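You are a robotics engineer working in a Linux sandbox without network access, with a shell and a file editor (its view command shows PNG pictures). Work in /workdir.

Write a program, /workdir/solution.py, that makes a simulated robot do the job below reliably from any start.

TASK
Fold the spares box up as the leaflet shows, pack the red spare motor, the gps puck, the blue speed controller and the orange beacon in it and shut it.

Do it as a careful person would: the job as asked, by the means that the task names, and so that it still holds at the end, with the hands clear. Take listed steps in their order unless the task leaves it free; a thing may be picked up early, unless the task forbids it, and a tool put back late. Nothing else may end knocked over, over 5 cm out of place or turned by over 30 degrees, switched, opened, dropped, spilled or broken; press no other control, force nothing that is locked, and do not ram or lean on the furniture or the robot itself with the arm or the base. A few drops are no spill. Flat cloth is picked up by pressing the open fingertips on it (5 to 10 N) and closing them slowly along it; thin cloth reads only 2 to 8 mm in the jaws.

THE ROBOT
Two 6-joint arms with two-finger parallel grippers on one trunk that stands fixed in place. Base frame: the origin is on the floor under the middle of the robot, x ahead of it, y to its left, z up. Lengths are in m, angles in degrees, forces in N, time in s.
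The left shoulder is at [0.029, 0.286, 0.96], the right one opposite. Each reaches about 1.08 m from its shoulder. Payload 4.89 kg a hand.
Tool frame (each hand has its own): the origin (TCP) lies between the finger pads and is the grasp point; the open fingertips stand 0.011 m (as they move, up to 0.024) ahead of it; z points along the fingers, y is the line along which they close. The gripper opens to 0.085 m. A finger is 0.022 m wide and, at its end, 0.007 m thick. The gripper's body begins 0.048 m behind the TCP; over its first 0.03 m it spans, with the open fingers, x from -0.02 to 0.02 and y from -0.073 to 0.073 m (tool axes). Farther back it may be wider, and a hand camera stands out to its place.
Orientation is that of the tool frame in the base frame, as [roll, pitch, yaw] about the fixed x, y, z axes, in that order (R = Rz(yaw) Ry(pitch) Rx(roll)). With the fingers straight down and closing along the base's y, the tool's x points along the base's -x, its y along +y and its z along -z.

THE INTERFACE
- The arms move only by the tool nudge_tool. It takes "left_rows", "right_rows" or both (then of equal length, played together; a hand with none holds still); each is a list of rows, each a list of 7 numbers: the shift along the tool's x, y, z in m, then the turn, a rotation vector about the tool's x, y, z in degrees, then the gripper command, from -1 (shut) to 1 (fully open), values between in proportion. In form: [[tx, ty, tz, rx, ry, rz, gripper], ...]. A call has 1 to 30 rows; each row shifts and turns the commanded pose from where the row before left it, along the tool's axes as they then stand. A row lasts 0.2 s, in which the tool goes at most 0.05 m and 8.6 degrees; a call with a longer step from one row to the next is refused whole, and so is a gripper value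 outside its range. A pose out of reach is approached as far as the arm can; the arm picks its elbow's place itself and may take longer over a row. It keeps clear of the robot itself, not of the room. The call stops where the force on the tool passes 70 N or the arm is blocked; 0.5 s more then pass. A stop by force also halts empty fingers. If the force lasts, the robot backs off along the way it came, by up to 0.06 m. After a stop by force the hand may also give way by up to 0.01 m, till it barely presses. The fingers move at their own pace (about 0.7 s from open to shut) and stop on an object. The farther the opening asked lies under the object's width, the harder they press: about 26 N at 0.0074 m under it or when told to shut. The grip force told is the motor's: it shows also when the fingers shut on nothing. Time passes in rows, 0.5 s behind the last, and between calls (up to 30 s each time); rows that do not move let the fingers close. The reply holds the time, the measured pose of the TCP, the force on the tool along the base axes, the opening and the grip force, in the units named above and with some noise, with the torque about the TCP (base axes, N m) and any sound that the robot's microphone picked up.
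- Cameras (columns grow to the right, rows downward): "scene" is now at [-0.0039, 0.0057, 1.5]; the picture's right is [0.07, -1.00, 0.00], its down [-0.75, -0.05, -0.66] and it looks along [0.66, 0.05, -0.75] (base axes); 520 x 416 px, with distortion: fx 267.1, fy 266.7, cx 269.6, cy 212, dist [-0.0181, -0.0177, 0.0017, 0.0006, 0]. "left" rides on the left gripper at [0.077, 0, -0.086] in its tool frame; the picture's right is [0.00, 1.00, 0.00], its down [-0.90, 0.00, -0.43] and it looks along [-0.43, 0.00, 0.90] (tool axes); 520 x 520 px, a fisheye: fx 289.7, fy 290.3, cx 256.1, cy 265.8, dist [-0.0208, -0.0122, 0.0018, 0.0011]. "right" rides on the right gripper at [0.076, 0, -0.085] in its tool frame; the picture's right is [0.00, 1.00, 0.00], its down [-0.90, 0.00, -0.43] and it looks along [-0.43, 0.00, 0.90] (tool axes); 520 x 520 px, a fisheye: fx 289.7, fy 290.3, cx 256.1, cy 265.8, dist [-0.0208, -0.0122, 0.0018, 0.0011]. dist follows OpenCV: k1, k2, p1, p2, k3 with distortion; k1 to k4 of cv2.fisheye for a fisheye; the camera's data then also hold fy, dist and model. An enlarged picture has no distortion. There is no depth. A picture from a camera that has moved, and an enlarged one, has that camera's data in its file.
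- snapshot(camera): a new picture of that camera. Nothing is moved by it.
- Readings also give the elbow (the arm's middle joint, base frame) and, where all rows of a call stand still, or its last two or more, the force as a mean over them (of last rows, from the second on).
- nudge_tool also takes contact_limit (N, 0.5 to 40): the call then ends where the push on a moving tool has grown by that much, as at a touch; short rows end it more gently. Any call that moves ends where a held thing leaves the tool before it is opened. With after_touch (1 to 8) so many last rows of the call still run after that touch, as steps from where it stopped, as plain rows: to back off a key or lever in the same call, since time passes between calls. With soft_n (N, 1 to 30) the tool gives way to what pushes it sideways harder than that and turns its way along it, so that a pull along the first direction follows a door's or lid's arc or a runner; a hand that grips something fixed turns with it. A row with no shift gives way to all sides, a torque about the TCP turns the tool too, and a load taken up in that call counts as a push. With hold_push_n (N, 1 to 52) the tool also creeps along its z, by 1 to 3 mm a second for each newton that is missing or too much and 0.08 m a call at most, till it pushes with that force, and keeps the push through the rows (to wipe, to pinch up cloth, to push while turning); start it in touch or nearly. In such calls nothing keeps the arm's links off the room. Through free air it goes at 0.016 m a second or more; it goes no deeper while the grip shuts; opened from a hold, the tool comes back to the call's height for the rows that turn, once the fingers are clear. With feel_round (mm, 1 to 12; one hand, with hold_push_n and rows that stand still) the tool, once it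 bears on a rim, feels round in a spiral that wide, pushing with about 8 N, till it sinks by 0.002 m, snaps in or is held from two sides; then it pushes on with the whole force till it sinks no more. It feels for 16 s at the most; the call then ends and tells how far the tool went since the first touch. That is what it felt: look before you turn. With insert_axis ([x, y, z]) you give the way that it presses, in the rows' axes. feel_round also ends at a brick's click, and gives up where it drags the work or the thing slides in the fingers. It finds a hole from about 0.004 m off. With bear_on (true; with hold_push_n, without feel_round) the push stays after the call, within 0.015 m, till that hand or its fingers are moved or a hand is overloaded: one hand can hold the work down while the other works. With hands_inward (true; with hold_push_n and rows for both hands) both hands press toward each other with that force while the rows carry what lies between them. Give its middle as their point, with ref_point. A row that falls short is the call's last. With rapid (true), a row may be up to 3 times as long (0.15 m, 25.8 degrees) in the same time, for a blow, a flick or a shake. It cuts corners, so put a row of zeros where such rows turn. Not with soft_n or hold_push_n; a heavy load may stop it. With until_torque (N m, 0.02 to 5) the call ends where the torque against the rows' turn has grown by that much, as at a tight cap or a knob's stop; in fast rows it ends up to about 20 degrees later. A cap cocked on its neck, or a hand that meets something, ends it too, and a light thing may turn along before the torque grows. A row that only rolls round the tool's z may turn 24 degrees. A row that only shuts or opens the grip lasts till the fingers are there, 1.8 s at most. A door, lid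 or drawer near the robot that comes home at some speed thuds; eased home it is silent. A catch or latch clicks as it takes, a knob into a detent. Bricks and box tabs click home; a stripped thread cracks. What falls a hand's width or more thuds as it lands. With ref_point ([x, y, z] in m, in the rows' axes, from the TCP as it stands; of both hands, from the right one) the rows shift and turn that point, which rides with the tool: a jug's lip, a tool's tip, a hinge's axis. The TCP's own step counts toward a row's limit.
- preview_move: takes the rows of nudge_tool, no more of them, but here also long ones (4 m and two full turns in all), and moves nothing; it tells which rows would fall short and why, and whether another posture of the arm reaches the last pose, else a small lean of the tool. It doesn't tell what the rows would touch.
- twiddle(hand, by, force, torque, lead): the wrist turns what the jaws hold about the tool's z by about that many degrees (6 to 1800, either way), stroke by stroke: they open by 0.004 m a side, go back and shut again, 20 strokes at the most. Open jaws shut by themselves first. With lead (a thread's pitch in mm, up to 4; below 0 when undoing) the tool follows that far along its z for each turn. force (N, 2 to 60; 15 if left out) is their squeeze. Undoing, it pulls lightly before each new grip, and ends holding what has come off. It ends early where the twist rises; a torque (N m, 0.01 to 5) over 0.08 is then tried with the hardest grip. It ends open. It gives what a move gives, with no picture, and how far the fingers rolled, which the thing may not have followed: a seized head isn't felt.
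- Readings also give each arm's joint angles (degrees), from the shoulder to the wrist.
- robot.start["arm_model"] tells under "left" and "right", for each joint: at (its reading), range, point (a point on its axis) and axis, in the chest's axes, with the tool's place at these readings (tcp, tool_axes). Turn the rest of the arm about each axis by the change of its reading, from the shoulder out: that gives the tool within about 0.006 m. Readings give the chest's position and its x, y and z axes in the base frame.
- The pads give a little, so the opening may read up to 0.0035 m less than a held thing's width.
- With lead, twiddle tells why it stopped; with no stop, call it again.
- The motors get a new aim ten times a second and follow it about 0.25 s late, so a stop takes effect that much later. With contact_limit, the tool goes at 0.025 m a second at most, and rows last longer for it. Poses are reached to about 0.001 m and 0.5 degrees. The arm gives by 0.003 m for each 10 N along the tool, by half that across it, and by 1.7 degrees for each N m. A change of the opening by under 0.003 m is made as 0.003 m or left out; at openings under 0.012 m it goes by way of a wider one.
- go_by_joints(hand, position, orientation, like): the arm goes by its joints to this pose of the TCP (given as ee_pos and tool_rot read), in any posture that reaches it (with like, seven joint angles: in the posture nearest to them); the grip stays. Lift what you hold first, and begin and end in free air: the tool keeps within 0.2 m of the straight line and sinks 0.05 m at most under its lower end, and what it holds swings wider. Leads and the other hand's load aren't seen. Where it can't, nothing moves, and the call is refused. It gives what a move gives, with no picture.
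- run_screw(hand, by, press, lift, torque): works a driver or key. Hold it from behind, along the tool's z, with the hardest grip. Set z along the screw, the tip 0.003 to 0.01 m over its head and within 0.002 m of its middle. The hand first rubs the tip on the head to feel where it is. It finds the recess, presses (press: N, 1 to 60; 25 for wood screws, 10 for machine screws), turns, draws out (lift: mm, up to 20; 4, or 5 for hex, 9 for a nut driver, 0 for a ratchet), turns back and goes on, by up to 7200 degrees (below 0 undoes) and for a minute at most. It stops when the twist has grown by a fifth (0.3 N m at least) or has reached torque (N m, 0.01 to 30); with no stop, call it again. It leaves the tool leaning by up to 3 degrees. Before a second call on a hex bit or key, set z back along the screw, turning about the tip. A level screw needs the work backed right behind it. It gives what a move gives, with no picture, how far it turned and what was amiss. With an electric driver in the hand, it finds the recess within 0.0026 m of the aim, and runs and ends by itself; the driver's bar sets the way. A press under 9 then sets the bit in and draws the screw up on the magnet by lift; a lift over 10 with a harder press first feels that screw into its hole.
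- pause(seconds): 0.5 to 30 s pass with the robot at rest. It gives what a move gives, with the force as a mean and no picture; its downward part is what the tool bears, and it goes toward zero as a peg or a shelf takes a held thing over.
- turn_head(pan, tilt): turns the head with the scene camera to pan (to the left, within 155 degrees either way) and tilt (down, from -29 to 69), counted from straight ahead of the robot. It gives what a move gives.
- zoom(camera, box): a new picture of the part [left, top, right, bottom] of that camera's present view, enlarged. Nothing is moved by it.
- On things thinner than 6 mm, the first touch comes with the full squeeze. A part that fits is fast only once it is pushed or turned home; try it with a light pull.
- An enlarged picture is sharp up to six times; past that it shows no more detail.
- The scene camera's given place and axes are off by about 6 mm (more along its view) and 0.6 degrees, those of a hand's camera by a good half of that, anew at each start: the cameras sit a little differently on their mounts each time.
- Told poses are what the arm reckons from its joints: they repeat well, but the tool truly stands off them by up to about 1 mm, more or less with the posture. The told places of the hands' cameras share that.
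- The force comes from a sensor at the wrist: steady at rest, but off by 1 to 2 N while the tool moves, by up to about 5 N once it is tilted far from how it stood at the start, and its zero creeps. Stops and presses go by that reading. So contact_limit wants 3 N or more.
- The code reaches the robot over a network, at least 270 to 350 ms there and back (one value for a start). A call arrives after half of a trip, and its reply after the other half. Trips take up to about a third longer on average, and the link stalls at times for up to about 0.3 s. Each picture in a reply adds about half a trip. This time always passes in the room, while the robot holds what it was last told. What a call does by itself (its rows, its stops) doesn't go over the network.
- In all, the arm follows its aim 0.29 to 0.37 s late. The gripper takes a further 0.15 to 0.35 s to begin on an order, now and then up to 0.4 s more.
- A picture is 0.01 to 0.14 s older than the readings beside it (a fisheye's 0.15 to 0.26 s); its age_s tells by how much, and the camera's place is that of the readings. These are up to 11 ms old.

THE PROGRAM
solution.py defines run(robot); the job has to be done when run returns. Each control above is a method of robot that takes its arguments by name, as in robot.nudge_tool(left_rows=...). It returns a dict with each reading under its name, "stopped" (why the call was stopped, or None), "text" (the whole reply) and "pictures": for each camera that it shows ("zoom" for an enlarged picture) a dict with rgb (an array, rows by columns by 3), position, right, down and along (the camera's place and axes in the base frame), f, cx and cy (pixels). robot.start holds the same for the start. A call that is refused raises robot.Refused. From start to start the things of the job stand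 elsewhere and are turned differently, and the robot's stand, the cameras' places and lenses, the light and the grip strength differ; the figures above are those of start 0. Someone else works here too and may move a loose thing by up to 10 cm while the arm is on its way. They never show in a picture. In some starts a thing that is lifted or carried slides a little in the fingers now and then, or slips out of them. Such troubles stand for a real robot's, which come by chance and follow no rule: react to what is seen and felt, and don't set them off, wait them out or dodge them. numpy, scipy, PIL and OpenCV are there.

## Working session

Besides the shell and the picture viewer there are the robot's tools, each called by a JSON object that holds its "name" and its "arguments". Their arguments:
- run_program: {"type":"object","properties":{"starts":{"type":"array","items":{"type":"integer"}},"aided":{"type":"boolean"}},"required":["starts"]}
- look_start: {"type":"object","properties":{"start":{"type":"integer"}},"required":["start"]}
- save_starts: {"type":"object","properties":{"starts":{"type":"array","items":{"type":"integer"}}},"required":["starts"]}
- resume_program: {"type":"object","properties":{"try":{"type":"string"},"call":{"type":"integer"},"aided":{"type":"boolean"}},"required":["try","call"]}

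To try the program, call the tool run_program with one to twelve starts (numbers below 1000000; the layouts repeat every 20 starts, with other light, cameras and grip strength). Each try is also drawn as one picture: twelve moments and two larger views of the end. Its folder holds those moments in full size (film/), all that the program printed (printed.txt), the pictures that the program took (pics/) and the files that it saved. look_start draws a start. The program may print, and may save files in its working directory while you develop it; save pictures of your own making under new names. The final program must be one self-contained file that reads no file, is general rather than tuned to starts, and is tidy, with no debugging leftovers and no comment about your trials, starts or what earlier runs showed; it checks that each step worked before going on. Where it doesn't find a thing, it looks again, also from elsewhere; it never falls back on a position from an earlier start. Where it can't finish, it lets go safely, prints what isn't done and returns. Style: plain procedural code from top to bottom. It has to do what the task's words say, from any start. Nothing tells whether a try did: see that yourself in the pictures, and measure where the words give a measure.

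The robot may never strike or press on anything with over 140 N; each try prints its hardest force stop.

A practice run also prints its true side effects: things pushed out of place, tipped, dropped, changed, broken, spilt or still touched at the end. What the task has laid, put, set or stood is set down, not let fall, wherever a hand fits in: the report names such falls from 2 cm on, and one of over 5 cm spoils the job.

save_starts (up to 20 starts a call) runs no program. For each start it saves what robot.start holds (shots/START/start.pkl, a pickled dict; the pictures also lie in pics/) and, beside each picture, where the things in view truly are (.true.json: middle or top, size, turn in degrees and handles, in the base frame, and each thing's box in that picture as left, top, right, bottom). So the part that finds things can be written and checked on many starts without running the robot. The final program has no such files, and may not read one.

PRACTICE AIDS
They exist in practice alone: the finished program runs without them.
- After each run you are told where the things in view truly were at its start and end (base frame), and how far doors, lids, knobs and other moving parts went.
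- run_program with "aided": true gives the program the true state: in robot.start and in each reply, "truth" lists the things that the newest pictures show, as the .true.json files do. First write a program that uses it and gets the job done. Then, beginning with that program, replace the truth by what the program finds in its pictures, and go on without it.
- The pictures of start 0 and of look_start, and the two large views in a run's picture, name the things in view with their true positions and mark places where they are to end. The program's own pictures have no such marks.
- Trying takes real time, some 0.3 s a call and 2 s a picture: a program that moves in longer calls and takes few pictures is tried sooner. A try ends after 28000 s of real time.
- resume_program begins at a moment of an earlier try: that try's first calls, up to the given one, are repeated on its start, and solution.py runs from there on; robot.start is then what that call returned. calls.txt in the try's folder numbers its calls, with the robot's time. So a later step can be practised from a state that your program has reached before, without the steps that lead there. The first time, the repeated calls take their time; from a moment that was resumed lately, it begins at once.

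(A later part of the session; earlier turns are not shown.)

{"name": "run_program", "arguments": {"starts": [115,200,205,207,121,122,124,131], "aided": true}}

```text
start 115: the program ran to its end; ended at 1119 s after 511 calls; force stops 0; side effects: spare controller was dropped, not set down; spare finder was dropped, not set down; blue speed controller was let fall 6 cm into its place; orange beacon was let fall 7 cm into its place; picture: runs/051_start115/film.png
truly, at the start (base frame, m): spares box middle [0.502, -0.007, 0.741], turned 151.0 degrees; red spare motor middle [0.713, -0.203, 0.751], turned 39.0 degrees; spares box inside top [0.501, -0.009, 0.743], turned 151.0 degrees; gps puck middle [0.638, -0.186, 0.749], turned -41.0 degrees; blue speed controller middle [0.683, 0.219, 0.748], turned -36.0 degrees; orange beacon middle [0.708, 0.129, 0.749], turned 16.0 degrees; spares box inner wall middle [0.577, 0.13, 0.741], turned to 0.0 degrees (shut 90.0, open 0.0); spares box left lid wing middle [0.499, -0.234, 0.741], turned to 0.0 degrees (shut 90.0, open 0.0); spares box left back ear middle [0.555, -0.151, 0.741], turned to 0.0 degrees (shut 90.0, open 0.0); spares box wall top middle [0.564, 0.106, 0.741], turned to -0.0 degrees (shut 90.0, open 0.0); spares box right front ear middle [0.449, 0.138, 0.741], turned to -0.0 degrees (shut 90.0, open 0.0); spares box front wall middle [0.55, 0.081, 0.741], turned to -0.0 degrees (shut 90.0, open 0.0); box leaflet middle [0.877, -0.115, 0.873], turned -88.0 degrees; spares box left side middle [0.604, -0.063, 0.741], turned to 0.0 degrees (shut 90.0, open 0.0); spares box lid middle [0.407, -0.181, 0.741], turned to 0.0 degrees (shut 90.0, open 0.0); spares box left front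 ear middle [0.653, 0.027, 0.741], turned to -0.0 degrees (shut 90.0, open 0.0)
truly, at the end (base frame, m): spares box middle [0.507, 0.039, 0.741], turned 180.0 degrees; spares box inside top [0.507, 0.037, 0.743], turned 180.0 degrees; orange push-on propeller middle [0.507, 0.575, 0.761], turned 0.0 degrees; green push-on propeller middle [0.557, 0.575, 0.761], turned 0.0 degrees; green push-on propeller middle [0.607, 0.575, 0.761], turned 0.0 degrees; spares box wall top middle [0.507, 0.113, 0.791], turned to 88.2 degrees (shut 90.0, open 0.0); orange push-on propeller middle [0.657, 0.575, 0.761], turned 0.0 degrees; propeller board middle [0.647, 0.575, 0.754], turned -90.0 degrees; spares box front wall middle [0.507, 0.116, 0.766], turned to 89.4 degrees (shut 90.0, open 0.0); gold thumb nut middle [0.712, 0.515, 0.759], turned 90.0 degrees; spares box inner wall middle [0.507, 0.109, 0.767], turned to 90.9 degrees (shut 90.0, open 0.0); spares box lid flap middle [0.507, 0.104, 0.769], turned to 86.5 degrees (shut 90.0, open 0.0); gps mast middle [0.777, 0.517, 0.79], turned 90.0 degrees; gold thumb nut middle [0.712, 0.573, 0.759], turned 90.0 degrees; spares box lid middle [0.507, 0.032, 0.79], turned to 93.2 degrees (shut 90.0, open 0.0); spares box right side middle [0.415, 0.039, 0.766], turned to 89.5 degrees (shut 90.0, open 0.0)
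truly, parts that move: spares box inner wall turns from 90 (shut) to 0 (open) degrees: 0 at the start, 0 to 108.6 on the way, 90.9 at the end; spares box left lid wing turns from 90 (shut) to 0 (open) degrees: 0 at the start, 0 to 171.7 on the way, 101.6 at the end; spares box left back ear turns from 90 (shut) to 0 (open) degrees: 0 at the start, -31.6 to 148.1 on the way, 89.4 at the end; spares box wall top turns from 90 (shut) to 0 (open) degrees: -0 at the start, -0 to 99 on the way, 88.2 at the end; spares box right front ear turns from 90 (shut) to 0 (open) degrees: -0 at the start, -27.1 to 150.3 on the way, 89.6 at the end; spares box front wall turns from 90 (shut) to 0 (open) degrees: -0 at the start, -0.2 to 90.7 on the way, 89.4 at the end; spares box left side turns from 90 (shut) to 0 (open) degrees: 0 at the start, 0 to 147.7 on the way, 89.7 at the end; spares box lid turns from 90 (shut) to 0 (open) degrees: 0 at the start, -0.1 to 93.2 on the way, 93.2 at the end
[304] While packing: test drop of red.
[317] While packing: the red spare motor had to be drawn clear.
[330] While packing: the red spare motor had to be drawn clear.
[343] While packing: the red spare motor had to be drawn clear.
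[356] While packing: the red spare motor had to be drawn clear.
[386] While packing: test drop of white.
[399] While packing: the gps puck had to be drawn clear.
[413] While packing: the gps puck had to be drawn clear.
[443] While packing: test drop of blue.
[473] While packing: test drop of orange.
[484] While packing: the orange beacon had to be drawn clear.
end t 1119.0

start 200: the program ran to its end; ended at 988 s after 516 calls; force stops 0; side effects: spare motor on the floor; spare motor was dropped, not set down; red spare motor was let fall 96 cm into its place; picture: runs/051_start200/film.png
truly, at the start (base frame, m): spares box middle [0.698, -0.055, 0.741], turned 5.0 degrees; red spare motor middle [0.729, -0.283, 0.751], turned 52.0 degrees; spares box inside top [0.698, -0.053, 0.743], turned 5.0 degrees; gps puck middle [0.532, -0.303, 0.749], turned 104.0 degrees; blue speed controller middle [0.825, 0.25, 0.748], turned 11.0 degrees; orange beacon middle [0.528, 0.295, 0.749], turned 56.0 degrees; spares box lid flap middle [0.675, 0.233, 0.741], turned to 0.0 degrees (shut 90.0, open 0.0); spares box left lid wing middle [0.577, 0.137, 0.741], turned to 0.0 degrees (shut 90.0, open 0.0); spares box lid middle [0.683, 0.142, 0.741], turned to 0.0 degrees (shut 90.0, open 0.0); spares box right lid wing middle [0.788, 0.154, 0.741], turned to 0.0 degrees (shut 90.0, open 0.0); spares box left back ear middle [0.575, 0.037, 0.741], turned to 0.0 degrees (shut 90.0, open 0.0); spares box back wall middle [0.69, 0.046, 0.741], turned to -0.0 degrees (shut 90.0, open 0.0); spares box left front ear middle [0.591, -0.166, 0.741], turned to -0.0 degrees (shut 90.0, open 0.0); spares box right back ear middle [0.806, 0.055, 0.741],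 turned to 0.0 degrees (shut 90.0, open 0.0); spares box inner wall middle [0.711, -0.211, 0.741], turned to 0.0 degrees (shut 90.0, open 0.0); spares box wall top middle [0.709, -0.183, 0.741], turned to -0.0 degrees (shut 90.0, open 0.0)
truly, at the end (base frame, m): spares box middle [0.574, -0.066, 0.741], turned 0.0 degrees; red spare motor middle [0.457, -0.4, 0.011], turned -1.0 degrees; spares box inside top [0.574, -0.064, 0.743], turned 0.0 degrees; gps puck middle [0.532, -0.303, 0.749], turned 104.0 degrees; blue speed controller middle [0.723, 0.313, 0.748], turned 12.0 degrees; orange beacon middle [0.515, 0.295, 0.749], turned 57.0 degrees; spares box lid flap middle [0.575, 0.151, 0.889], turned to 57.2 degrees (shut 90.0, open 0.0); spares box left lid wing middle [0.491, 0.091, 0.837], turned to 100.3 degrees (shut 90.0, open 0.0); spares box left front ear middle [0.512, -0.139, 0.767], turned to 89.6 degrees (shut 90.0, open 0.0); spares box wall top middle [0.574, -0.14, 0.791], turned to 84.5 degrees (shut 90.0, open 0.0); spares box front wall middle [0.574, -0.143, 0.766], turned to 89.4 degrees (shut 90.0, open 0.0); spares box lid middle [0.575, 0.101, 0.821], turned to 0.4 degrees (shut 90.0, open 0.0); spares box inner wall middle [0.574, -0.136, 0.767], turned to 94.6 degrees (shut 90.0, open 0.0); orange push-on propeller middle [0.607, 0.675, 0.761], turned 0.0 degrees; spares box right lid wing middle [0.658, 0.091, 0.837], turned to 100.3 degrees (shut 90.0, open 0.0); spares box left side middle [0.482, -0.066, 0.766], turned to 88.9 degrees (shut 90.0, open 0.0)
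truly, parts that move: spares box lid flap turns from 90 (shut) to 0 (open) degrees: 0 at the start, 0 to 98.5 on the way, 57.2 at the end; spares box left lid wing turns from 90 (shut) to 0 (open) degrees: 0 at the start, 0 to 168.3 on the way, 100.3 at the end; spares box lid turns from 90 (shut) to 0 (open) degrees: 0 at the start, -0.2 to 0.9 on the way, 0.4 at the end; spares box right lid wing turns from 90 (shut) to 0 (open) degrees: 0 at the start, 0 to 168.6 on the way, 100.3 at the end; spares box left back ear turns from 90 (shut) to 0 (open) degrees: 0 at the start, -27.4 to 148.4 on the way, 85.9 at the end; spares box back wall turns from 90 (shut) to 0 (open) degrees: -0 at the start, -0.7 to 87.4 on the way, 41.2 at the end; spares box left front ear turns from 90 (shut) to 0 (open) degrees: -0 at the start, -27.4 to 149 on the way, 89.6 at the end; spares box right back ear turns from 90 (shut) to 0 (open) degrees: 0 at the start, -23.8 to 150.7 on the way, 86.6 at the end
[291] While packing: stopped in row 6 (right hand): the held thing left the tool.
[301] While packing: the red spare motor is not where it was seen.
[311] While packing: the red spare motor is not where it was seen.
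[323] While packing: the red spare motor is not to be seen.
[335] While packing: the red spare motor is not to be seen.
[347] While packing: the red spare motor is not to be seen.
[359] While packing: the red spare motor is not to be seen.
[371] While packing: the red spare motor is not to be seen.
[383] While packing: the red spare motor is not to be seen.
[395] While packing: the red spare motor is not to be seen.
[407] While packing: the red spare motor is not to be seen.
[419] While packing: the red spare motor is not to be seen.
[431] While packing: the red spare motor is not to be seen.
[443] While packing: the red spare motor is not to be seen.
[455] While packing: the red spare motor is not to be seen.
[467] While packing: the red spare motor is not to be seen.
[479] While packing: the red spare motor is not to be seen.
[491] While packing: the red spare motor is not to be seen.
[503] While packing: the red spare motor is not to be seen.
[515] While packing: the red spare motor is not to be seen.
[515] Stopped: could not pack all spares. Not done: pack the spares, shut the box.
end t 987.9

start 205: the program ran to its end; ended at 1146 s after 517 calls; force stops 0; side effects: none; picture: runs/051_start205/film.png
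truly, at the start (base frame, m): spares box middle [0.529, 0.059, 0.741], turned -175.0 degrees; red spare motor middle [0.683, -0.253, 0.751], turned 150.0 degrees; spares box inside top [0.529, 0.057, 0.743], turned -175.0 degrees; gps puck middle [0.581, -0.299, 0.749], turned 162.0 degrees; blue speed controller middle [0.661, 0.3, 0.748], turned 162.0 degrees; orange beacon middle [0.711, 0.162, 0.749], turned 106.0 degrees; spares box lid flap middle [0.556, -0.229, 0.741], turned to 0.0 degrees (shut 90.0, open 0.0); spares box lid middle [0.548, -0.138, 0.741], turned to 0.0 degrees (shut 90.0, open 0.0); spares box left lid wing middle [0.653, -0.131, 0.741], turned to 0.0 degrees (shut 90.0, open 0.0); spares box inner wall middle [0.514, 0.215, 0.741], turned to -0.0 degrees (shut 90.0, open 0.0); spares box left front ear middle [0.635, 0.172, 0.741], turned to -0.0 degrees (shut 90.0, open 0.0); spares box wall top middle [0.516, 0.187, 0.741], turned to -0.0 degrees (shut 90.0, open 0.0); spares box back wall middle [0.538, -0.042, 0.741], turned to -0.0 degrees (shut 90.0, open 0.0); spares box right lid wing middle [0.443, -0.151, 0.741], turned to 0.0 degrees (shut 90.0, open 0.0); spares box left back ear middle [0.654, -0.03, 0.741], turned to 0.0 degrees (shut 90.0, open 0.0); spares box front wall middle [0.519, 0.16, 0.741], turned to -0.0 degrees (shut 90.0, open 0.0)
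truly, at the end (base frame, m): spares box middle [0.509, 0.063, 0.741], turned -179.0 degrees; red spare motor middle [0.632, -0.035, 0.751], turned -76.0 degrees; spares box inside top [0.509, 0.062, 0.743], turned -179.0 degrees; gps puck middle [0.581, -0.299, 0.749], turned 162.0 degrees; blue speed controller middle [0.661, 0.3, 0.748], turned 162.0 degrees; orange beacon middle [0.711, 0.162, 0.749], turned 106.0 degrees; spares box lid flap middle [0.512, -0.153, 0.89], turned to 56.7 degrees (shut 90.0, open 0.0); spares box wall top middle [0.508, 0.137, 0.791], turned to 87.9 degrees (shut 90.0, open 0.0); spares box right lid wing middle [0.428, -0.094, 0.838], turned to 101.2 degrees (shut 90.0, open 0.0); spares box lid middle [0.511, -0.103, 0.822], turned to 0.4 degrees (shut 90.0, open 0.0); spares box front wall middle [0.508, 0.14, 0.766], turned to 89.4 degrees (shut 90.0, open 0.0); spares box inner wall middle [0.508, 0.133, 0.767], turned to 91.3 degrees (shut 90.0, open 0.0); orange push-on propeller middle [0.507, 0.675, 0.761], turned 0.0 degrees; spares box left lid wing middle [0.595, -0.092, 0.838], turned to 100.0 degrees (shut 90.0, open 0.0); green push-on propeller middle [0.557, 0.675, 0.761], turned 0.0 degrees; green push-on propeller middle [0.607, 0.675, 0.761], turned 0.0 degrees
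truly, parts that move: spares box lid flap turns from 90 (shut) to 0 (open) degrees: 0 at the start, 0 to 97.7 on the way, 56.7 at the end; spares box lid turns from 90 (shut) to 0 (open) degrees: 0 at the start, -0.1 to 0.8 on the way, 0.4 at the end; spares box left lid wing turns from 90 (shut) to 0 (open) degrees: 0 at the start, 0 to 168.1 on the way, 100 at the end; spares box inner wall turns from 90 (shut) to 0 (open) degrees: -0 at the start, -0 to 109.1 on the way, 91.3 at the end; spares box left front ear turns from 90 (shut) to 0 (open) degrees: -0 at the start, -26.1 to 147.8 on the way, 89.6 at the end; spares box wall top turns from 90 (shut) to 0 (open) degrees: -0 at the start, -0 to 99 on the way, 87.9 at the end; spares box back wall turns from 90 (shut) to 0 (open) degrees: -0 at the start, -0.7 to 88.3 on the way, 41.7 at the end; spares box right lid wing turns from 90 (shut) to 0 (open) degrees: 0 at the start, 0 to 169.8 on the way, 101.2 at the end
[266] While packing: stopped in row 18 (right hand): the held thing left the tool.
[280] While packing: the red spare motor had to be drawn clear.
[293] While packing: the red spare motor had to be drawn clear.
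[306] While packing: the red spare motor had to be drawn clear.
[320] While packing: the red spare motor had to be drawn clear.
[333] While packing: the red spare motor had to be drawn clear.
[346] While packing: the red spare motor had to be drawn clear.
[359] While packing: the red spare motor had to be drawn clear.
[372] While packing: the red spare motor had to be drawn clear.
[385] While packing: the red spare motor had to be drawn clear.
[398] While packing: the red spare motor had to be drawn clear.
[411] While packing: the red spare motor had to be drawn clear.
[424] While packing: the red spare motor had to be drawn clear.
[437] While packing: the red spare motor had to be drawn clear.
[450] While packing: the red spare motor had to be drawn clear.
[463] While packing: the red spare motor had to be drawn clear.
[476] While packing: the red spare motor had to be drawn clear.
[489] While packing: the red spare motor had to be drawn clear.
[503] While packing: the red spare motor had to be drawn clear.
[516] While packing: the red spare motor had to be drawn clear.
[516] Stopped: could not pack all spares. Not done: pack the spares, shut the box.
end t 1146.1

start 207: the program ran to its end; ended at 1001 s after 462 calls; force stops 0; side effects: none; picture: runs/051_start207/film.png
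truly, at the start (base frame, m): spares box middle [0.55, 0.036, 0.741], turned 167.0 degrees; red spare motor middle [0.389, -0.318, 0.751], turned -168.0 degrees; spares box inside top [0.549, 0.034, 0.743], turned 167.0 degrees; gps puck middle [0.617, -0.285, 0.749], turned -74.0 degrees; blue speed controller middle [0.422, 0.277, 0.748], turned 177.0 degrees; orange beacon middle [0.578, 0.277, 0.749], turned 126.0 degrees; spares box inner wall middle [0.585, 0.188, 0.741], turned to -0.0 degrees (shut 90.0, open 0.0); spares box wall top middle [0.578, 0.162, 0.741], turned to -0.0 degrees (shut 90.0, open 0.0); spares box front wall middle [0.572, 0.134, 0.741], turned to -0.0 degrees (shut 90.0, open 0.0); spares box right front ear middle [0.459, 0.161, 0.741], turned to -0.0 degrees (shut 90.0, open 0.0); spares box left front ear middle [0.686, 0.11, 0.741], turned to -0.0 degrees (shut 90.0, open 0.0); spares box left lid wing middle [0.608, -0.183, 0.741], turned to 0.0 degrees (shut 90.0, open 0.0); spares box right side middle [0.436, 0.061, 0.741], turned to 0.0 degrees (shut 90.0, open 0.0); light switch rocker middle [0.986, -0.35, 1.193], turned to 7.0 degrees (shut -7.0, open 7.0); spares box left side middle [0.663, 0.01, 0.741], turned to 0.0 degrees (shut 90.0, open 0.0); spares box lid flap middle [0.486, -0.246, 0.741], turned to 0.0 degrees (shut 90.0, open 0.0)
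truly, at the end (base frame, m): spares box middle [0.509, 0.057, 0.741], turned -179.0 degrees; spares box inside top [0.509, 0.055, 0.743], turned -179.0 degrees; spares box wall top middle [0.508, 0.13, 0.791], turned to 88.2 degrees (shut 90.0, open 0.0); spares box front wall middle [0.507, 0.133, 0.766], turned to 89.4 degrees (shut 90.0, open 0.0); spares box inner wall middle [0.508, 0.126, 0.767], turned to 90.9 degrees (shut 90.0, open 0.0); spares box lid flap middle [0.508, 0.122, 0.769], turned to 86.5 degrees (shut 90.0, open 0.0); orange push-on propeller middle [0.507, 0.675, 0.761], turned 0.0 degrees; green push-on propeller middle [0.557, 0.675, 0.761], turned 0.0 degrees; green push-on propeller middle [0.607, 0.675, 0.761], turned 0.0 degrees; spares box lid middle [0.509, 0.05, 0.79], turned to 93.2 degrees (shut 90.0, open 0.0); spares box right side middle [0.417, 0.055, 0.766], turned to 89.5 degrees (shut 90.0, open 0.0); spares box right lid wing middle [0.425, 0.051, 0.771], turned to 99.3 degrees (shut 90.0, open 0.0); orange push-on propeller middle [0.657, 0.675, 0.761], turned 0.0 degrees; propeller board middle [0.647, 0.675, 0.754], turned -90.0 degrees; gps mast middle [0.777, 0.617, 0.79], turned 90.0 degrees; spares box left side middle [0.6, 0.058, 0.766], turned to 89.6 degrees (shut 90.0, open 0.0)
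truly, parts that move: spares box inner wall turns from 90 (shut) to 0 (open) degrees: -0 at the start, -0 to 108.4 on the way, 90.9 at the end; spares box wall top turns from 90 (shut) to 0 (open) degrees: -0 at the start, -0 to 98.3 on the way, 88.2 at the end; spares box front wall turns from 90 (shut) to 0 (open) degrees: -0 at the start, -0.2 to 90.2 on the way, 89.4 at the end; spares box right front ear turns from 90 (shut) to 0 (open) degrees: -0 at the start, -26.2 to 150.7 on the way, 89.6 at the end; spares box left front ear turns from 90 (shut) to 0 (open) degrees: -0 at the start, -27.9 to 148.9 on the way, 89.6 at the end; spares box left lid wing turns from 90 (shut) to 0 (open) degrees: 0 at the start, 0 to 170.2 on the way, 100.5 at the end; spares box right side turns from 90 (shut) to 0 (open) degrees: 0 at the start, 0 to 145.6 on the way, 89.5 at the end; light switch rocker turns from -7 (shut) to 7 (open) degrees: 7 at the start, 7 to 7 on the way, 7 at the end
[280] While packing: test drop of red.
[311] While packing: test drop of white.
[347] While packing: test drop of blue.
[377] While packing: test drop of orange.
[388] While packing: the orange beacon had to be drawn clear.
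[399] While packing: the orange beacon had to be drawn clear.
[410] While packing: the orange beacon had to be drawn clear.
[421] While packing: the orange beacon had to be drawn clear.
end t 1001.3

start 121: the program ran to its end; ended at 909 s after 427 calls; force stops 0; side effects: none; picture: runs/051_start121/film.png
truly, at the start (base frame, m): spares box middle [0.585, 0.008, 0.741], turned 31.0 degrees; red spare motor middle [0.59, -0.287, 0.751], turned -37.0 degrees; spares box inside top [0.584, 0.01, 0.743], turned 31.0 degrees; gps puck middle [0.797, -0.193, 0.749], turned 148.0 degrees; blue speed controller middle [0.829, 0.245, 0.748], turned -18.0 degrees; orange beacon middle [0.745, 0.293, 0.749], turned -22.0 degrees; spares box left front ear middle [0.537, -0.139, 0.741], turned to -0.0 degrees (shut 90.0, open 0.0); spares box right lid wing middle [0.574, 0.234, 0.741], turned to 0.0 degrees (shut 90.0, open 0.0); spares box left side middle [0.485, -0.051, 0.741], turned to 0.0 degrees (shut 90.0, open 0.0); spares box inner wall middle [0.664, -0.127, 0.741], turned to -0.0 degrees (shut 90.0, open 0.0); spares box wall top middle [0.65, -0.103, 0.741], turned to -0.0 degrees (shut 90.0, open 0.0); spares box front wall middle [0.636, -0.079, 0.741], turned to -0.0 degrees (shut 90.0, open 0.0); spares box right back ear middle [0.634, 0.154, 0.741], turned to 0.0 degrees (shut 90.0, open 0.0); spares box lid middle [0.485, 0.178, 0.741], turned to -0.0 degrees (shut 90.0, open 0.0); spares box lid flap middle [0.438, 0.257, 0.741], turned to 0.0 degrees (shut 90.0, open 0.0); spares box back wall middle [0.533, 0.095, 0.741], turned to -0.0 degrees (shut 90.0, open 0.0)
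truly, at the end (base frame, m): spares box middle [0.573, -0.054, 0.741], turned 0.0 degrees; spares box wall top middle [0.573, -0.127, 0.791], turned to 87.5 degrees (shut 90.0, open 0.0); spares box front wall middle [0.573, -0.131, 0.766], turned to 89.4 degrees (shut 90.0, open 0.0); spares box inner wall middle [0.573, -0.124, 0.767], turned to 91.6 degrees (shut 90.0, open 0.0); spares box lid flap middle [0.573, -0.119, 0.769], turned to 86.5 degrees (shut 90.0, open 0.0); orange push-on propeller middle [0.607, 0.675, 0.761], turned 0.0 degrees; spares box left side middle [0.481, -0.054, 0.766], turned to 89.7 degrees (shut 90.0, open 0.0); green push-on propeller middle [0.657, 0.675, 0.761], turned 0.0 degrees; spares box left lid wing middle [0.489, -0.05, 0.771], turned to 99.9 degrees (shut 90.0, open 0.0); spares box lid middle [0.573, -0.047, 0.79], turned to 93.2 degrees (shut 90.0, open 0.0)
truly, parts that move: spares box left front ear turns from 90 (shut) to 0 (open) degrees: -0 at the start, -27.5 to 149.6 on the way, 89.6 at the end; spares box right lid wing turns from 90 (shut) to 0 (open) degrees: 0 at the start, 0 to 169.2 on the way, 100 at the end; spares box left side turns from 90 (shut) to 0 (open) degrees: 0 at the start, 0 to 146 on the way, 89.7 at the end; spares box inner wall turns from 90 (shut) to 0 (open) degrees: -0 at the start, -0 to 109 on the way, 91.6 at the end; spares box wall top turns from 90 (shut) to 0 (open) degrees: -0 at the start, -0 to 99 on the way, 87.5 at the end; spares box front wall turns from 90 (shut) to 0 (open) degrees: -0 at the start, -0.2 to 90.6 on the way, 89.4 at the end; spares box right back ear turns from 90 (shut) to 0 (open) degrees: 0 at the start, -27.9 to 151.1 on the way, 89.4 at the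 end; spares box lid turns from 90 (shut) to 0 (open) degrees: -0 at the start, -0.1 to 93.2 on the way, 93.2 at the end
[275] While packing: test drop of red.
[305] While packing: test drop of white.
[317] While packing: stopped in row 11 (right hand): the held thing left the tool.
[348] While packing: test drop of blue.
[384] While packing: test drop of orange.
end t 908.7

start 122: the program ran to its end; ended at 978 s after 434 calls; force stops 0; side effects: spare puck was dropped, not set down; gps puck was let fall 8 cm into its place; picture: runs/051_start122/film.png
truly, at the start (base frame, m): spares box middle [0.529, 0.071, 0.741], turned -176.0 degrees; red spare motor middle [0.662, -0.229, 0.751], turned 39.0 degrees; spares box inside top [0.529, 0.069, 0.743], turned -176.0 degrees; gps puck middle [0.754, -0.094, 0.749], turned -155.0 degrees; blue speed controller middle [0.755, 0.121, 0.748], turned 7.0 degrees; orange beacon middle [0.639, 0.31, 0.749], turned -103.0 degrees; spares box lid flap middle [0.548, -0.217, 0.741], turned to 0.0 degrees (shut 90.0, open 0.0); spares box left front ear middle [0.638, 0.18, 0.741], turned to -0.0 degrees (shut 90.0, open 0.0); spares box inner wall middle [0.519, 0.227, 0.741], turned to 0.0 degrees (shut 90.0, open 0.0); spares box left lid wing middle [0.647, -0.122, 0.741], turned to 0.0 degrees (shut 90.0, open 0.0); spares box wall top middle [0.521, 0.2, 0.741], turned to -0.0 degrees (shut 90.0, open 0.0); spares box lid middle [0.542, -0.126, 0.741], turned to 0.0 degrees (shut 90.0, open 0.0); spares box front wall middle [0.523, 0.172, 0.741], turned to -0.0 degrees (shut 90.0, open 0.0); gps mast middle [0.827, 0.667, 0.79], turned 90.0 degrees; spares box right lid wing middle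 [0.436, -0.136, 0.741], turned to 0.0 degrees (shut 90.0, open 0.0); gold thumb nut middle [0.762, 0.665, 0.759], turned 90.0 degrees
truly, at the end (base frame, m): spares box middle [0.528, 0.066, 0.741], turned 180.0 degrees; spares box inside top [0.528, 0.065, 0.743], turned 180.0 degrees; spares box wall top middle [0.528, 0.14, 0.791], turned to 87.9 degrees (shut 90.0, open 0.0); spares box front wall middle [0.528, 0.143, 0.766], turned to 89.4 degrees (shut 90.0, open 0.0); spares box inner wall middle [0.528, 0.136, 0.767], turned to 91.2 degrees (shut 90.0, open 0.0); spares box lid flap middle [0.528, 0.132, 0.767], turned to 86.1 degrees (shut 90.0, open 0.0); spares box right side middle [0.436, 0.067, 0.766], turned to 89.5 degrees (shut 90.0, open 0.0); spares box right lid wing middle [0.444, 0.063, 0.771], turned to 99.9 degrees (shut 90.0, open 0.0); spares box lid middle [0.528, 0.059, 0.789], turned to 93.6 degrees (shut 90.0, open 0.0); orange push-on propeller middle [0.557, 0.725, 0.761], turned 0.0 degrees; green push-on propeller middle [0.607, 0.725, 0.761], turned 0.0 degrees; spares box left side middle [0.619, 0.066, 0.766], turned to 89.6 degrees (shut 90.0, open 0.0)
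truly, parts that move: spares box lid flap turns from 90 (shut) to 0 (open) degrees: 0 at the start, 0 to 97.9 on the way, 86.1 at the end; spares box left front ear turns from 90 (shut) to 0 (open) degrees: -0 at the start, -35.5 to 148.5 on the way, 89.6 at the end; spares box inner wall turns from 90 (shut) to 0 (open) degrees: 0 at the start, 0 to 108.8 on the way, 91.2 at the end; spares box left lid wing turns from 90 (shut) to 0 (open) degrees: 0 at the start, 0 to 171.1 on the way, 101.1 at the end; spares box wall top turns from 90 (shut) to 0 (open) degrees: -0 at the start, -0 to 98.8 on the way, 87.9 at the end; spares box lid turns from 90 (shut) to 0 (open) degrees: 0 at the start, -0.1 to 93.6 on the way, 93.6 at the end; spares box front wall turns from 90 (shut) to 0 (open) degrees: -0 at the start, -0.2 to 90.7 on the way, 89.4 at the end; spares box right lid wing turns from 90 (shut) to 0 (open) degrees: 0 at the start, 0 to 169 on the way, 99.9 at the end
[262] While packing: test drop of red.
[292] While packing: test drop of white.
[305] While packing: the gps puck had to be drawn clear.
[318] While packing: the gps puck had to be drawn clear.
[348] While packing: test drop of blue.
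[361] While packing: the blue speed controller had to be drawn clear.
[391] While packing: test drop of orange.
end t 978.1

start 124: the program ran to its end; ended at 1042 s after 463 calls; force stops 0; side effects: none; picture: runs/051_start124/film.png
truly, at the start (base frame, m): spares box middle [0.529, 0.025, 0.741], turned 154.0 degrees; red spare motor middle [0.584, -0.314, 0.751], turned 10.0 degrees; spares box inside top [0.528, 0.024, 0.743], turned 154.0 degrees; gps puck middle [0.725, -0.21, 0.749], turned -36.0 degrees; blue speed controller middle [0.5, 0.308, 0.748], turned -68.0 degrees; orange beacon middle [0.652, 0.247, 0.749], turned 10.0 degrees; box leaflet middle [0.898, -0.114, 0.873], turned -90.0 degrees; spares box left lid wing middle [0.536, -0.201, 0.741], turned to 0.0 degrees (shut 90.0, open 0.0); spares box left back ear middle [0.589, -0.116, 0.741], turned to 0.0 degrees (shut 90.0, open 0.0); spares box inner wall middle [0.597, 0.166, 0.741], turned to -0.0 degrees (shut 90.0, open 0.0); spares box wall top middle [0.585, 0.142, 0.741], turned to -0.0 degrees (shut 90.0, open 0.0); spares box front wall middle [0.573, 0.117, 0.741], turned to -0.0 degrees (shut 90.0, open 0.0); light switch rocker middle [1.036, -0.4, 1.193], turned to 7.0 degrees (shut -7.0, open 7.0); spares box left front ear middle [0.678, 0.067, 0.741], turned to -0.0 degrees (shut 90.0, open 0.0); spares box left side middle [0.633, -0.025, 0.741], turned to 0.0 degrees (shut 90.0, open 0.0); spares box right front ear middle [0.469, 0.168, 0.741], turned to -0.0 degrees (shut 90.0, open 0.0)
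truly, at the end (base frame, m): spares box middle [0.515, 0.055, 0.741], turned 179.0 degrees; spares box inside top [0.515, 0.053, 0.743], turned 179.0 degrees; orange push-on propeller middle [0.557, 0.625, 0.761], turned 0.0 degrees; spares box wall top middle [0.516, 0.128, 0.791], turned to 88.2 degrees (shut 90.0, open 0.0); spares box front wall middle [0.516, 0.132, 0.766], turned to 89.4 degrees (shut 90.0, open 0.0); green push-on propeller middle [0.607, 0.625, 0.761], turned 0.0 degrees; spares box inner wall middle [0.516, 0.124, 0.767], turned to 90.9 degrees (shut 90.0, open 0.0); spares box lid flap middle [0.516, 0.12, 0.768], turned to 86.4 degrees (shut 90.0, open 0.0); green push-on propeller middle [0.657, 0.625, 0.761], turned 0.0 degrees; spares box lid middle [0.515, 0.048, 0.789], turned to 93.3 degrees (shut 90.0, open 0.0); spares box right side middle [0.423, 0.056, 0.766], turned to 89.7 degrees (shut 90.0, open 0.0); spares box right lid wing middle [0.431, 0.052, 0.771], turned to 100.5 degrees (shut 90.0, open 0.0); propeller board middle [0.697, 0.625, 0.754], turned -90.0 degrees; gold thumb nut middle [0.762, 0.565, 0.759], turned 90.0 degrees; spares box left side middle [0.607, 0.053, 0.766], turned to 89.7 degrees (shut 90.0, open 0.0)
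truly, parts that move: spares box left lid wing turns from 90 (shut) to 0 (open) degrees: 0 at the start, 0 to 169.8 on the way, 100.3 at the end; spares box left back ear turns from 90 (shut) to 0 (open) degrees: 0 at the start, -27.9 to 149.7 on the way, 89.4 at the end; spares box inner wall turns from 90 (shut) to 0 (open) degrees: -0 at the start, -0 to 108.4 on the way, 90.9 at the end; spares box wall top turns from 90 (shut) to 0 (open) degrees: -0 at the start, -0 to 98.9 on the way, 88.2 at the end; spares box front wall turns from 90 (shut) to 0 (open) degrees: -0 at the start, -0.1 to 90.7 on the way, 89.4 at the end; light switch rocker turns from -7 (shut) to 7 (open) degrees: 7 at the start, 7 to 7 on the way, 7 at the end; spares box left front ear turns from 90 (shut) to 0 (open) degrees: -0 at the start, -27.9 to 150.8 on the way, 89.6 at the end; spares box left side turns from 90 (shut) to 0 (open) degrees: 0 at the start, 0 to 146.5 on the way, 89.7 at the end
[278] While packing: test drop of red.
[291] While packing: the red spare motor had to be drawn clear.
[319] While packing: stopped in row 12 (right hand): the held thing left the tool.
[340] While packing: the gps puck had to be drawn clear.
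[376] While packing: test drop of blue.
[406] While packing: test drop of orange.
[419] While packing: the orange beacon had to be drawn clear.
end t 1042.1

start 131: the program ran to its end; ended at 1166 s after 554 calls; force stops 0; side effects: spare motor was dropped, not set down; spare puck was dropped, not set down; spare finder was dropped, not set down; red spare motor was let fall 8 cm into its place; gps puck was let fall 6 cm into its place; orange beacon was let fall 7 cm into its place; picture: runs/051_start131/film.png
truly, at the start (base frame, m): spares box middle [0.499, 0.129, 0.741], turned 162.0 degrees; red spare motor middle [0.45, -0.218, 0.751], turned 9.0 degrees; spares box inside top [0.499, 0.127, 0.743], turned 162.0 degrees; gps puck middle [0.676, -0.16, 0.749], turned 94.0 degrees; blue speed controller middle [0.567, 0.379, 0.748], turned -26.0 degrees; orange beacon middle [0.707, 0.331, 0.749], turned -47.0 degrees; spares box left lid wing middle [0.536, -0.095, 0.741], turned to 0.0 degrees (shut 90.0, open 0.0); spares box left back ear middle [0.577, -0.003, 0.741], turned to 0.0 degrees (shut 90.0, open 0.0); spares box inner wall middle [0.549, 0.277, 0.741], turned to -0.0 degrees (shut 90.0, open 0.0); spares box lid middle [0.437, -0.058, 0.741], turned to -0.0 degrees (shut 90.0, open 0.0); spares box lid flap middle [0.408, -0.145, 0.741], turned to 0.0 degrees (shut 90.0, open 0.0); spares box wall top middle [0.54, 0.251, 0.741], turned to -0.0 degrees (shut 90.0, open 0.0); spares box left front ear middle [0.642, 0.189, 0.741], turned to -0.0 degrees (shut 90.0, open 0.0); spares box front wall middle [0.531, 0.225, 0.741], turned to -0.0 degrees (shut 90.0, open 0.0); spares box back wall middle [0.467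, 0.033, 0.741], turned to -0.0 degrees (shut 90.0, open 0.0); spares box left side middle [0.609, 0.092, 0.741], turned to 0.0 degrees (shut 90.0, open 0.0)
truly, at the end (base frame, m): spares box middle [0.524, 0.142, 0.741], turned 180.0 degrees; spares box wall top middle [0.525, 0.215, 0.791], turned to 86.0 degrees (shut 90.0, open 0.0); spares box front wall middle [0.525, 0.219, 0.766], turned to 89.4 degrees (shut 90.0, open 0.0); spares box inner wall middle [0.525, 0.212, 0.767], turned to 93.2 degrees (shut 90.0, open 0.0); spares box lid flap middle [0.525, 0.207, 0.769], turned to 86.5 degrees (shut 90.0, open 0.0); spares box lid middle [0.524, 0.135, 0.79], turned to 93.2 degrees (shut 90.0, open 0.0); spares box right lid wing middle [0.441, 0.138, 0.771], turned to 100.6 degrees (shut 90.0, open 0.0); spares box right side middle [0.433, 0.143, 0.766], turned to 89.3 degrees (shut 90.0, open 0.0); spares box left side middle [0.616, 0.141, 0.766], turned to 89.3 degrees (shut 90.0, open 0.0); spares box right back ear middle [0.46, 0.069, 0.766], turned to 89.5 degrees (shut 90.0, open 0.0); spares box back wall middle [0.524, 0.064, 0.766], turned to 87.5 degrees (shut 90.0, open 0.0); orange push-on propeller middle [0.557, 0.725, 0.761], turned 0.0 degrees; green push-on propeller middle [0.607, 0.725, 0.761], turned 0.0 degrees
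truly, parts that move: spares box left lid wing turns from 90 (shut) to 0 (open) degrees: 0 at the start, 0 to 171.8 on the way, 101.5 at the end; spares box left back ear turns from 90 (shut) to 0 (open) degrees: 0 at the start, -27.9 to 147.8 on the way, 89.4 at the end; spares box inner wall turns from 90 (shut) to 0 (open) degrees: -0 at the start, -0 to 108.3 on the way, 93.2 at the end; spares box lid turns from 90 (shut) to 0 (open) degrees: -0 at the start, -0.1 to 93.2 on the way, 93.2 at the end; spares box lid flap turns from 90 (shut) to 0 (open) degrees: 0 at the start, 0 to 97.7 on the way, 86.5 at the end; spares box wall top turns from 90 (shut) to 0 (open) degrees: -0 at the start, -0 to 98.2 on the way, 86 at the end; spares box left front ear turns from 90 (shut) to 0 (open) degrees: -0 at the start, -27.9 to 149.4 on the way, 89.6 at the end; spares box front wall turns from 90 (shut) to 0 (open) degrees: -0 at the start, -0.2 to 90.9 on the way, 89.4 at the end
[169] It did not work to tuck the inner wall in.
[198] It did not work to tuck the inner wall in.
[378] While packing: test drop of red.
[391] While packing: the red spare motor had to be drawn clear.
[421] While packing: test drop of white.
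[434] While packing: the gps puck had to be drawn clear.
[464] While packing: test drop of blue.
[494] While packing: test drop of orange.
[505] While packing: the orange beacon had to be drawn clear.
[516] While packing: the orange beacon had to be drawn clear.
[527] While packing: the orange beacon had to be drawn clear.
end t 1165.5
```

```bash
cd /workdir && awk -F'[][ ]' '$2>=284 && $2<=325' runs/051_start200/log.txt | cut -c1-210
```

```text
[284 622] move:1523<travel:544 |l 124.2,465.4,240.3 e 0.4,-0.1,0.3 F -0.5,0.4,-0.3 w0 |r 128.3,-334.1,239.1 e 1.3,0.4,-0.9 F 0.5,0.4,-1.7 w0
[285 622] SPARE red scene1 True at 733,-280 err 3.9,3.1,-0.0 true [0.729, -0.283, 0.751] tilt 0
[285 622] SPARE white scene1 True at 537,-301 err 4.6,2.4,0.0 true [0.532, -0.303, 0.749] tilt 0
[285 622] SPARE blue scene1 True at 720,313 err -3.0,-0.5,-1.8 true [0.723, 0.313, 0.748] tilt 0
[285 622] SPARE orange scene1 True at 516,294 err 0.7,-0.5,-2.1 true [0.515, 0.295, 0.749] tilt 0
[286 626] move:1523<travel:544 |l 123.9,465.2,240.0 e -0.2,-0.3,-0.0 F -0.4,0.6,-0.2 w0 |r -156.4,-216.5,74.5 e -0.2,-1.0,-0.5 F -0.3,0.7,-1.3 w48
[287 626] SPARE red right1 True at 734,-282 err 4.7,0.6,-0.0 true [0.729, -0.283, 0.751] tilt 0
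[288 627] move:1523<pick_up:866 |r -156.6,-217.3,74.5 e 0.4,0.7,-0.5 F 0.6,1.2,0.1 w48
[289 631] move:1523<pick_up:872 |r -157.5,-217.9,5.2 e -0.5,0.1,-0.2 F 1.3,0.7,-0.4 w48
[290 634] move:1523<pick_up:874 |r -157.4,-217.9,2.3 e -0.4,0.1,-0.3 F 1.4,0.7,-0.4 w28
[291 636] move:1519<carry:897 |r -102.2,-146.5,18.8 e 0.0,0.0,0.0 F 0.5,0.3,-1.2 w5 TROUBLE stopped in row 6 (right hand): the held thing left the tool 
[291 636] PRINT While packing: stopped in row 6 (right hand): the held thing left the tool.
[292 641] move:1523<travel:544 |l 0.0,190.8,215.8 e 0.0,0.8,0.8 F -0.1,0.6,-0.1 w0 |r -0.1,-39.3,215.3 e -0.1,0.8,0.3 F 0.3,1.0,-1.2 w5
[295 641] SURVEY ['back'] q0 at 576,-65,0.2 z740.0 front 90/89 top 88/84 inner 91/95 back 42/? flap 59/57 side+ 90/? wing+ 102/100 frontE+ 90/90 backE+ 87/? side- 90/89 wing- 101/100 frontE- 90/90 backE- 89/? t
[295 641] SPARE red right1 True at 574,0 err -2.4,107.1,0.0 true [0.576, -0.107, 0.948] tilt 0
[295 641] SPARE white right1 False true [0.532, -0.303, 0.749] tilt 0
[295 641] SPARE blue right1 False true [0.723, 0.313, 0.748] tilt 0
[295 641] SPARE orange right1 False true [0.515, 0.295, 0.749] tilt 0
[296 647] move:1523<travel:544 |l 124.4,465.6,238.3 e 0.5,0.1,-1.7 F -0.2,0.4,0.3 w0 |r 127.0,-335.0,239.1 e 0.0,-0.5,-0.9 F 0.7,0.5,-0.9 w5
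[297 647] SPARE white scene1 True at 537,-301 err 4.6,2.4,0.0 true [0.532, -0.303, 0.749] tilt 0
[297 647] SPARE blue scene1 True at 720,312 err -3.0,-0.5,-2.0 true [0.723, 0.313, 0.748] tilt 0
[297 647] SPARE orange scene1 True at 516,294 err 0.8,-0.5,-2.4 true [0.515, 0.295, 0.749] tilt 0
[298 651] move:1523<travel:544 |l 1.1,65.0,135.6 e -0.7,-0.2,0.6 F -0.5,0.3,0.1 w48 |r 126.4,-334.4,240.1 e -0.6,-0.1,0.1 F 0.8,0.3,-0.8 w5
[299 651] SPARE red left1 False true [0.448, -0.4, 0.972] tilt 1
[300 656] move:1523<travel:544 |l 2.0,65.5,95.4 e 0.1,0.4,0.4 F -0.5,0.3,0.0 w48 |r 127.8,-334.7,240.0 e 0.8,-0.2,-0.0 F 1.4,0.1,-1.8 w5
[301 656] SPARE red left1 False true [0.447, -0.4, 0.972] tilt 0
[301 656] PRINT While packing: the red spare motor is not where it was seen.
[302 661] move:1523<travel:544 |l -0.1,189.2,215.9 e -0.0,-0.9,0.9 F -0.3,0.4,0.2 w0 |r -0.8,-39.9,215.1 e -0.9,0.1,0.1 F 0.6,-0.2,-1.6 w5
[305 661] SURVEY ['back'] q0 at 576,-65,0.3 z740.0 front 90/89 top 88/84 inner 91/95 back 42/? flap 59/57 side+ 90/? wing+ 102/100 frontE+ 90/90 backE+ 87/? side- 90/89 wing- 101/100 frontE- 90/90 backE- 89/? t
[305 661] SPARE red right1 True at 574,-0 err -2.8,106.8,0.0 true [0.577, -0.107, 0.947] tilt 1
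[305 661] SPARE white right1 False true [0.532, -0.303, 0.749] tilt 0
[305 661] SPARE blue right1 False true [0.723, 0.313, 0.748] tilt 0
[305 661] SPARE orange right1 False true [0.515, 0.295, 0.749] tilt 0
[306 666] move:1523<travel:544 |l 123.8,465.9,238.6 e 0.1,0.4,-1.4 F -0.1,0.5,0.6 w0 |r 127.3,-334.4,238.8 e 0.2,-0.1,-1.2 F 0.2,0.6,-0.9 w5
[307 666] SPARE white scene1 True at 537,-301 err 4.6,2.5,0.0 true [0.532, -0.303, 0.749] tilt 0
[307 666] SPARE blue scene1 True at 720,313 err -3.0,-0.5,-1.9 true [0.723, 0.313, 0.748] tilt 0
[307 666] SPARE orange scene1 True at 516,295 err 0.8,-0.5,-2.1 true [0.515, 0.295, 0.749] tilt 0
[308 670] heard: thud in move:486<move:1458
[308 670] move:1523<travel:544 |l 123.6,465.7,240.5 e -0.1,0.2,0.5 F 0.0,0.2,0.1 w0 |r 0.4,64.4,134.6 e -0.8,-0.3,-0.4 F 0.6,0.6,-1.3 w48
[309 670] SPARE red right1 False true [0.457, -0.4, 0.011] tilt 0
[310 675] move:1523<travel:544 |l 123.7,465.6,239.6 e 0.3,0.1,-0.4 F -0.1,0.4,0.2 w0 |r 1.1,65.2,95.4 e -0.1,0.3,0.4 F -0.0,0.6,-1.6 w48
[311 675] SPARE red right1 False true [0.457, -0.4, 0.011] tilt 0
[311 675] PRINT While packing: the red spare motor is not where it was seen.
[312 681] move:1523<travel:544 |l -0.3,190.1,213.8 e -0.5,-0.1,-1.2 F 0.2,0.6,-0.2 w0 |r 0.1,-40.3,214.8 e 0.1,-0.4,-0.2 F 0.1,0.4,-1.1 w0
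[315 681] SURVEY ['back'] q0 at 576,-65,0.2 z740.0 front 90/89 top 88/84 inner 91/95 back 42/? flap 59/57 side+ 90/? wing+ 102/100 frontE+ 90/90 backE+ 87/? side- 90/89 wing- 101/100 frontE- 90/90 backE- 89/? t
[315 681] SPARE red right1 False true [0.457, -0.4, 0.011] tilt 0
[315 681] SPARE white right1 False true [0.532, -0.303, 0.749] tilt 0
[315 681] SPARE blue right1 False true [0.723, 0.313, 0.748] tilt 0
[315 681] SPARE orange right1 False true [0.515, 0.295, 0.749] tilt 0
[316 687] move:1523<travel:544 |l 125.1,465.3,239.2 e 1.3,-0.2,-0.8 F -0.2,0.1,0.2 w0 |r 126.8,-334.5,240.3 e -0.1,-0.0,0.3 F 0.2,0.9,-1.8 w0
[317 687] SPARE red scene1 False true [0.457, -0.4, 0.011] tilt 0
[318 691] move:1523<travel:544 |l -197.6,266.5,238.8 e -0.4,-0.0,-1.2 F -0.3,0.2,0.1 w0 |r -195.9,-133.5,240.1 e -0.3,0.1,0.1 F 0.0,0.4,-0.6 w0
[321 694] move:1523<travel:544 |l 2.0,267.4,239.4 e -0.8,0.1,-0.6 F 0.6,0.6,-0.2 w0 |r 3.6,-132.6,240.4 e -0.8,0.2,0.4 F 0.8,0.4,-0.7 w0
[323 694] SPARE red left4 False true [0.457, -0.4, 0.011] tilt 0
[323 694] PRINT While packing: the red spare motor is not to be seen.
[324 699] move:1523<travel:544 |l -0.7,189.9,213.4 e -0.7,-0.3,-1.6 F -0.1,0.6,-0.1 w0 |r -0.4,-40.1,215.0 e -0.5,-0.2,-0.0 F 0.9,0.2,-1.2 w0
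```

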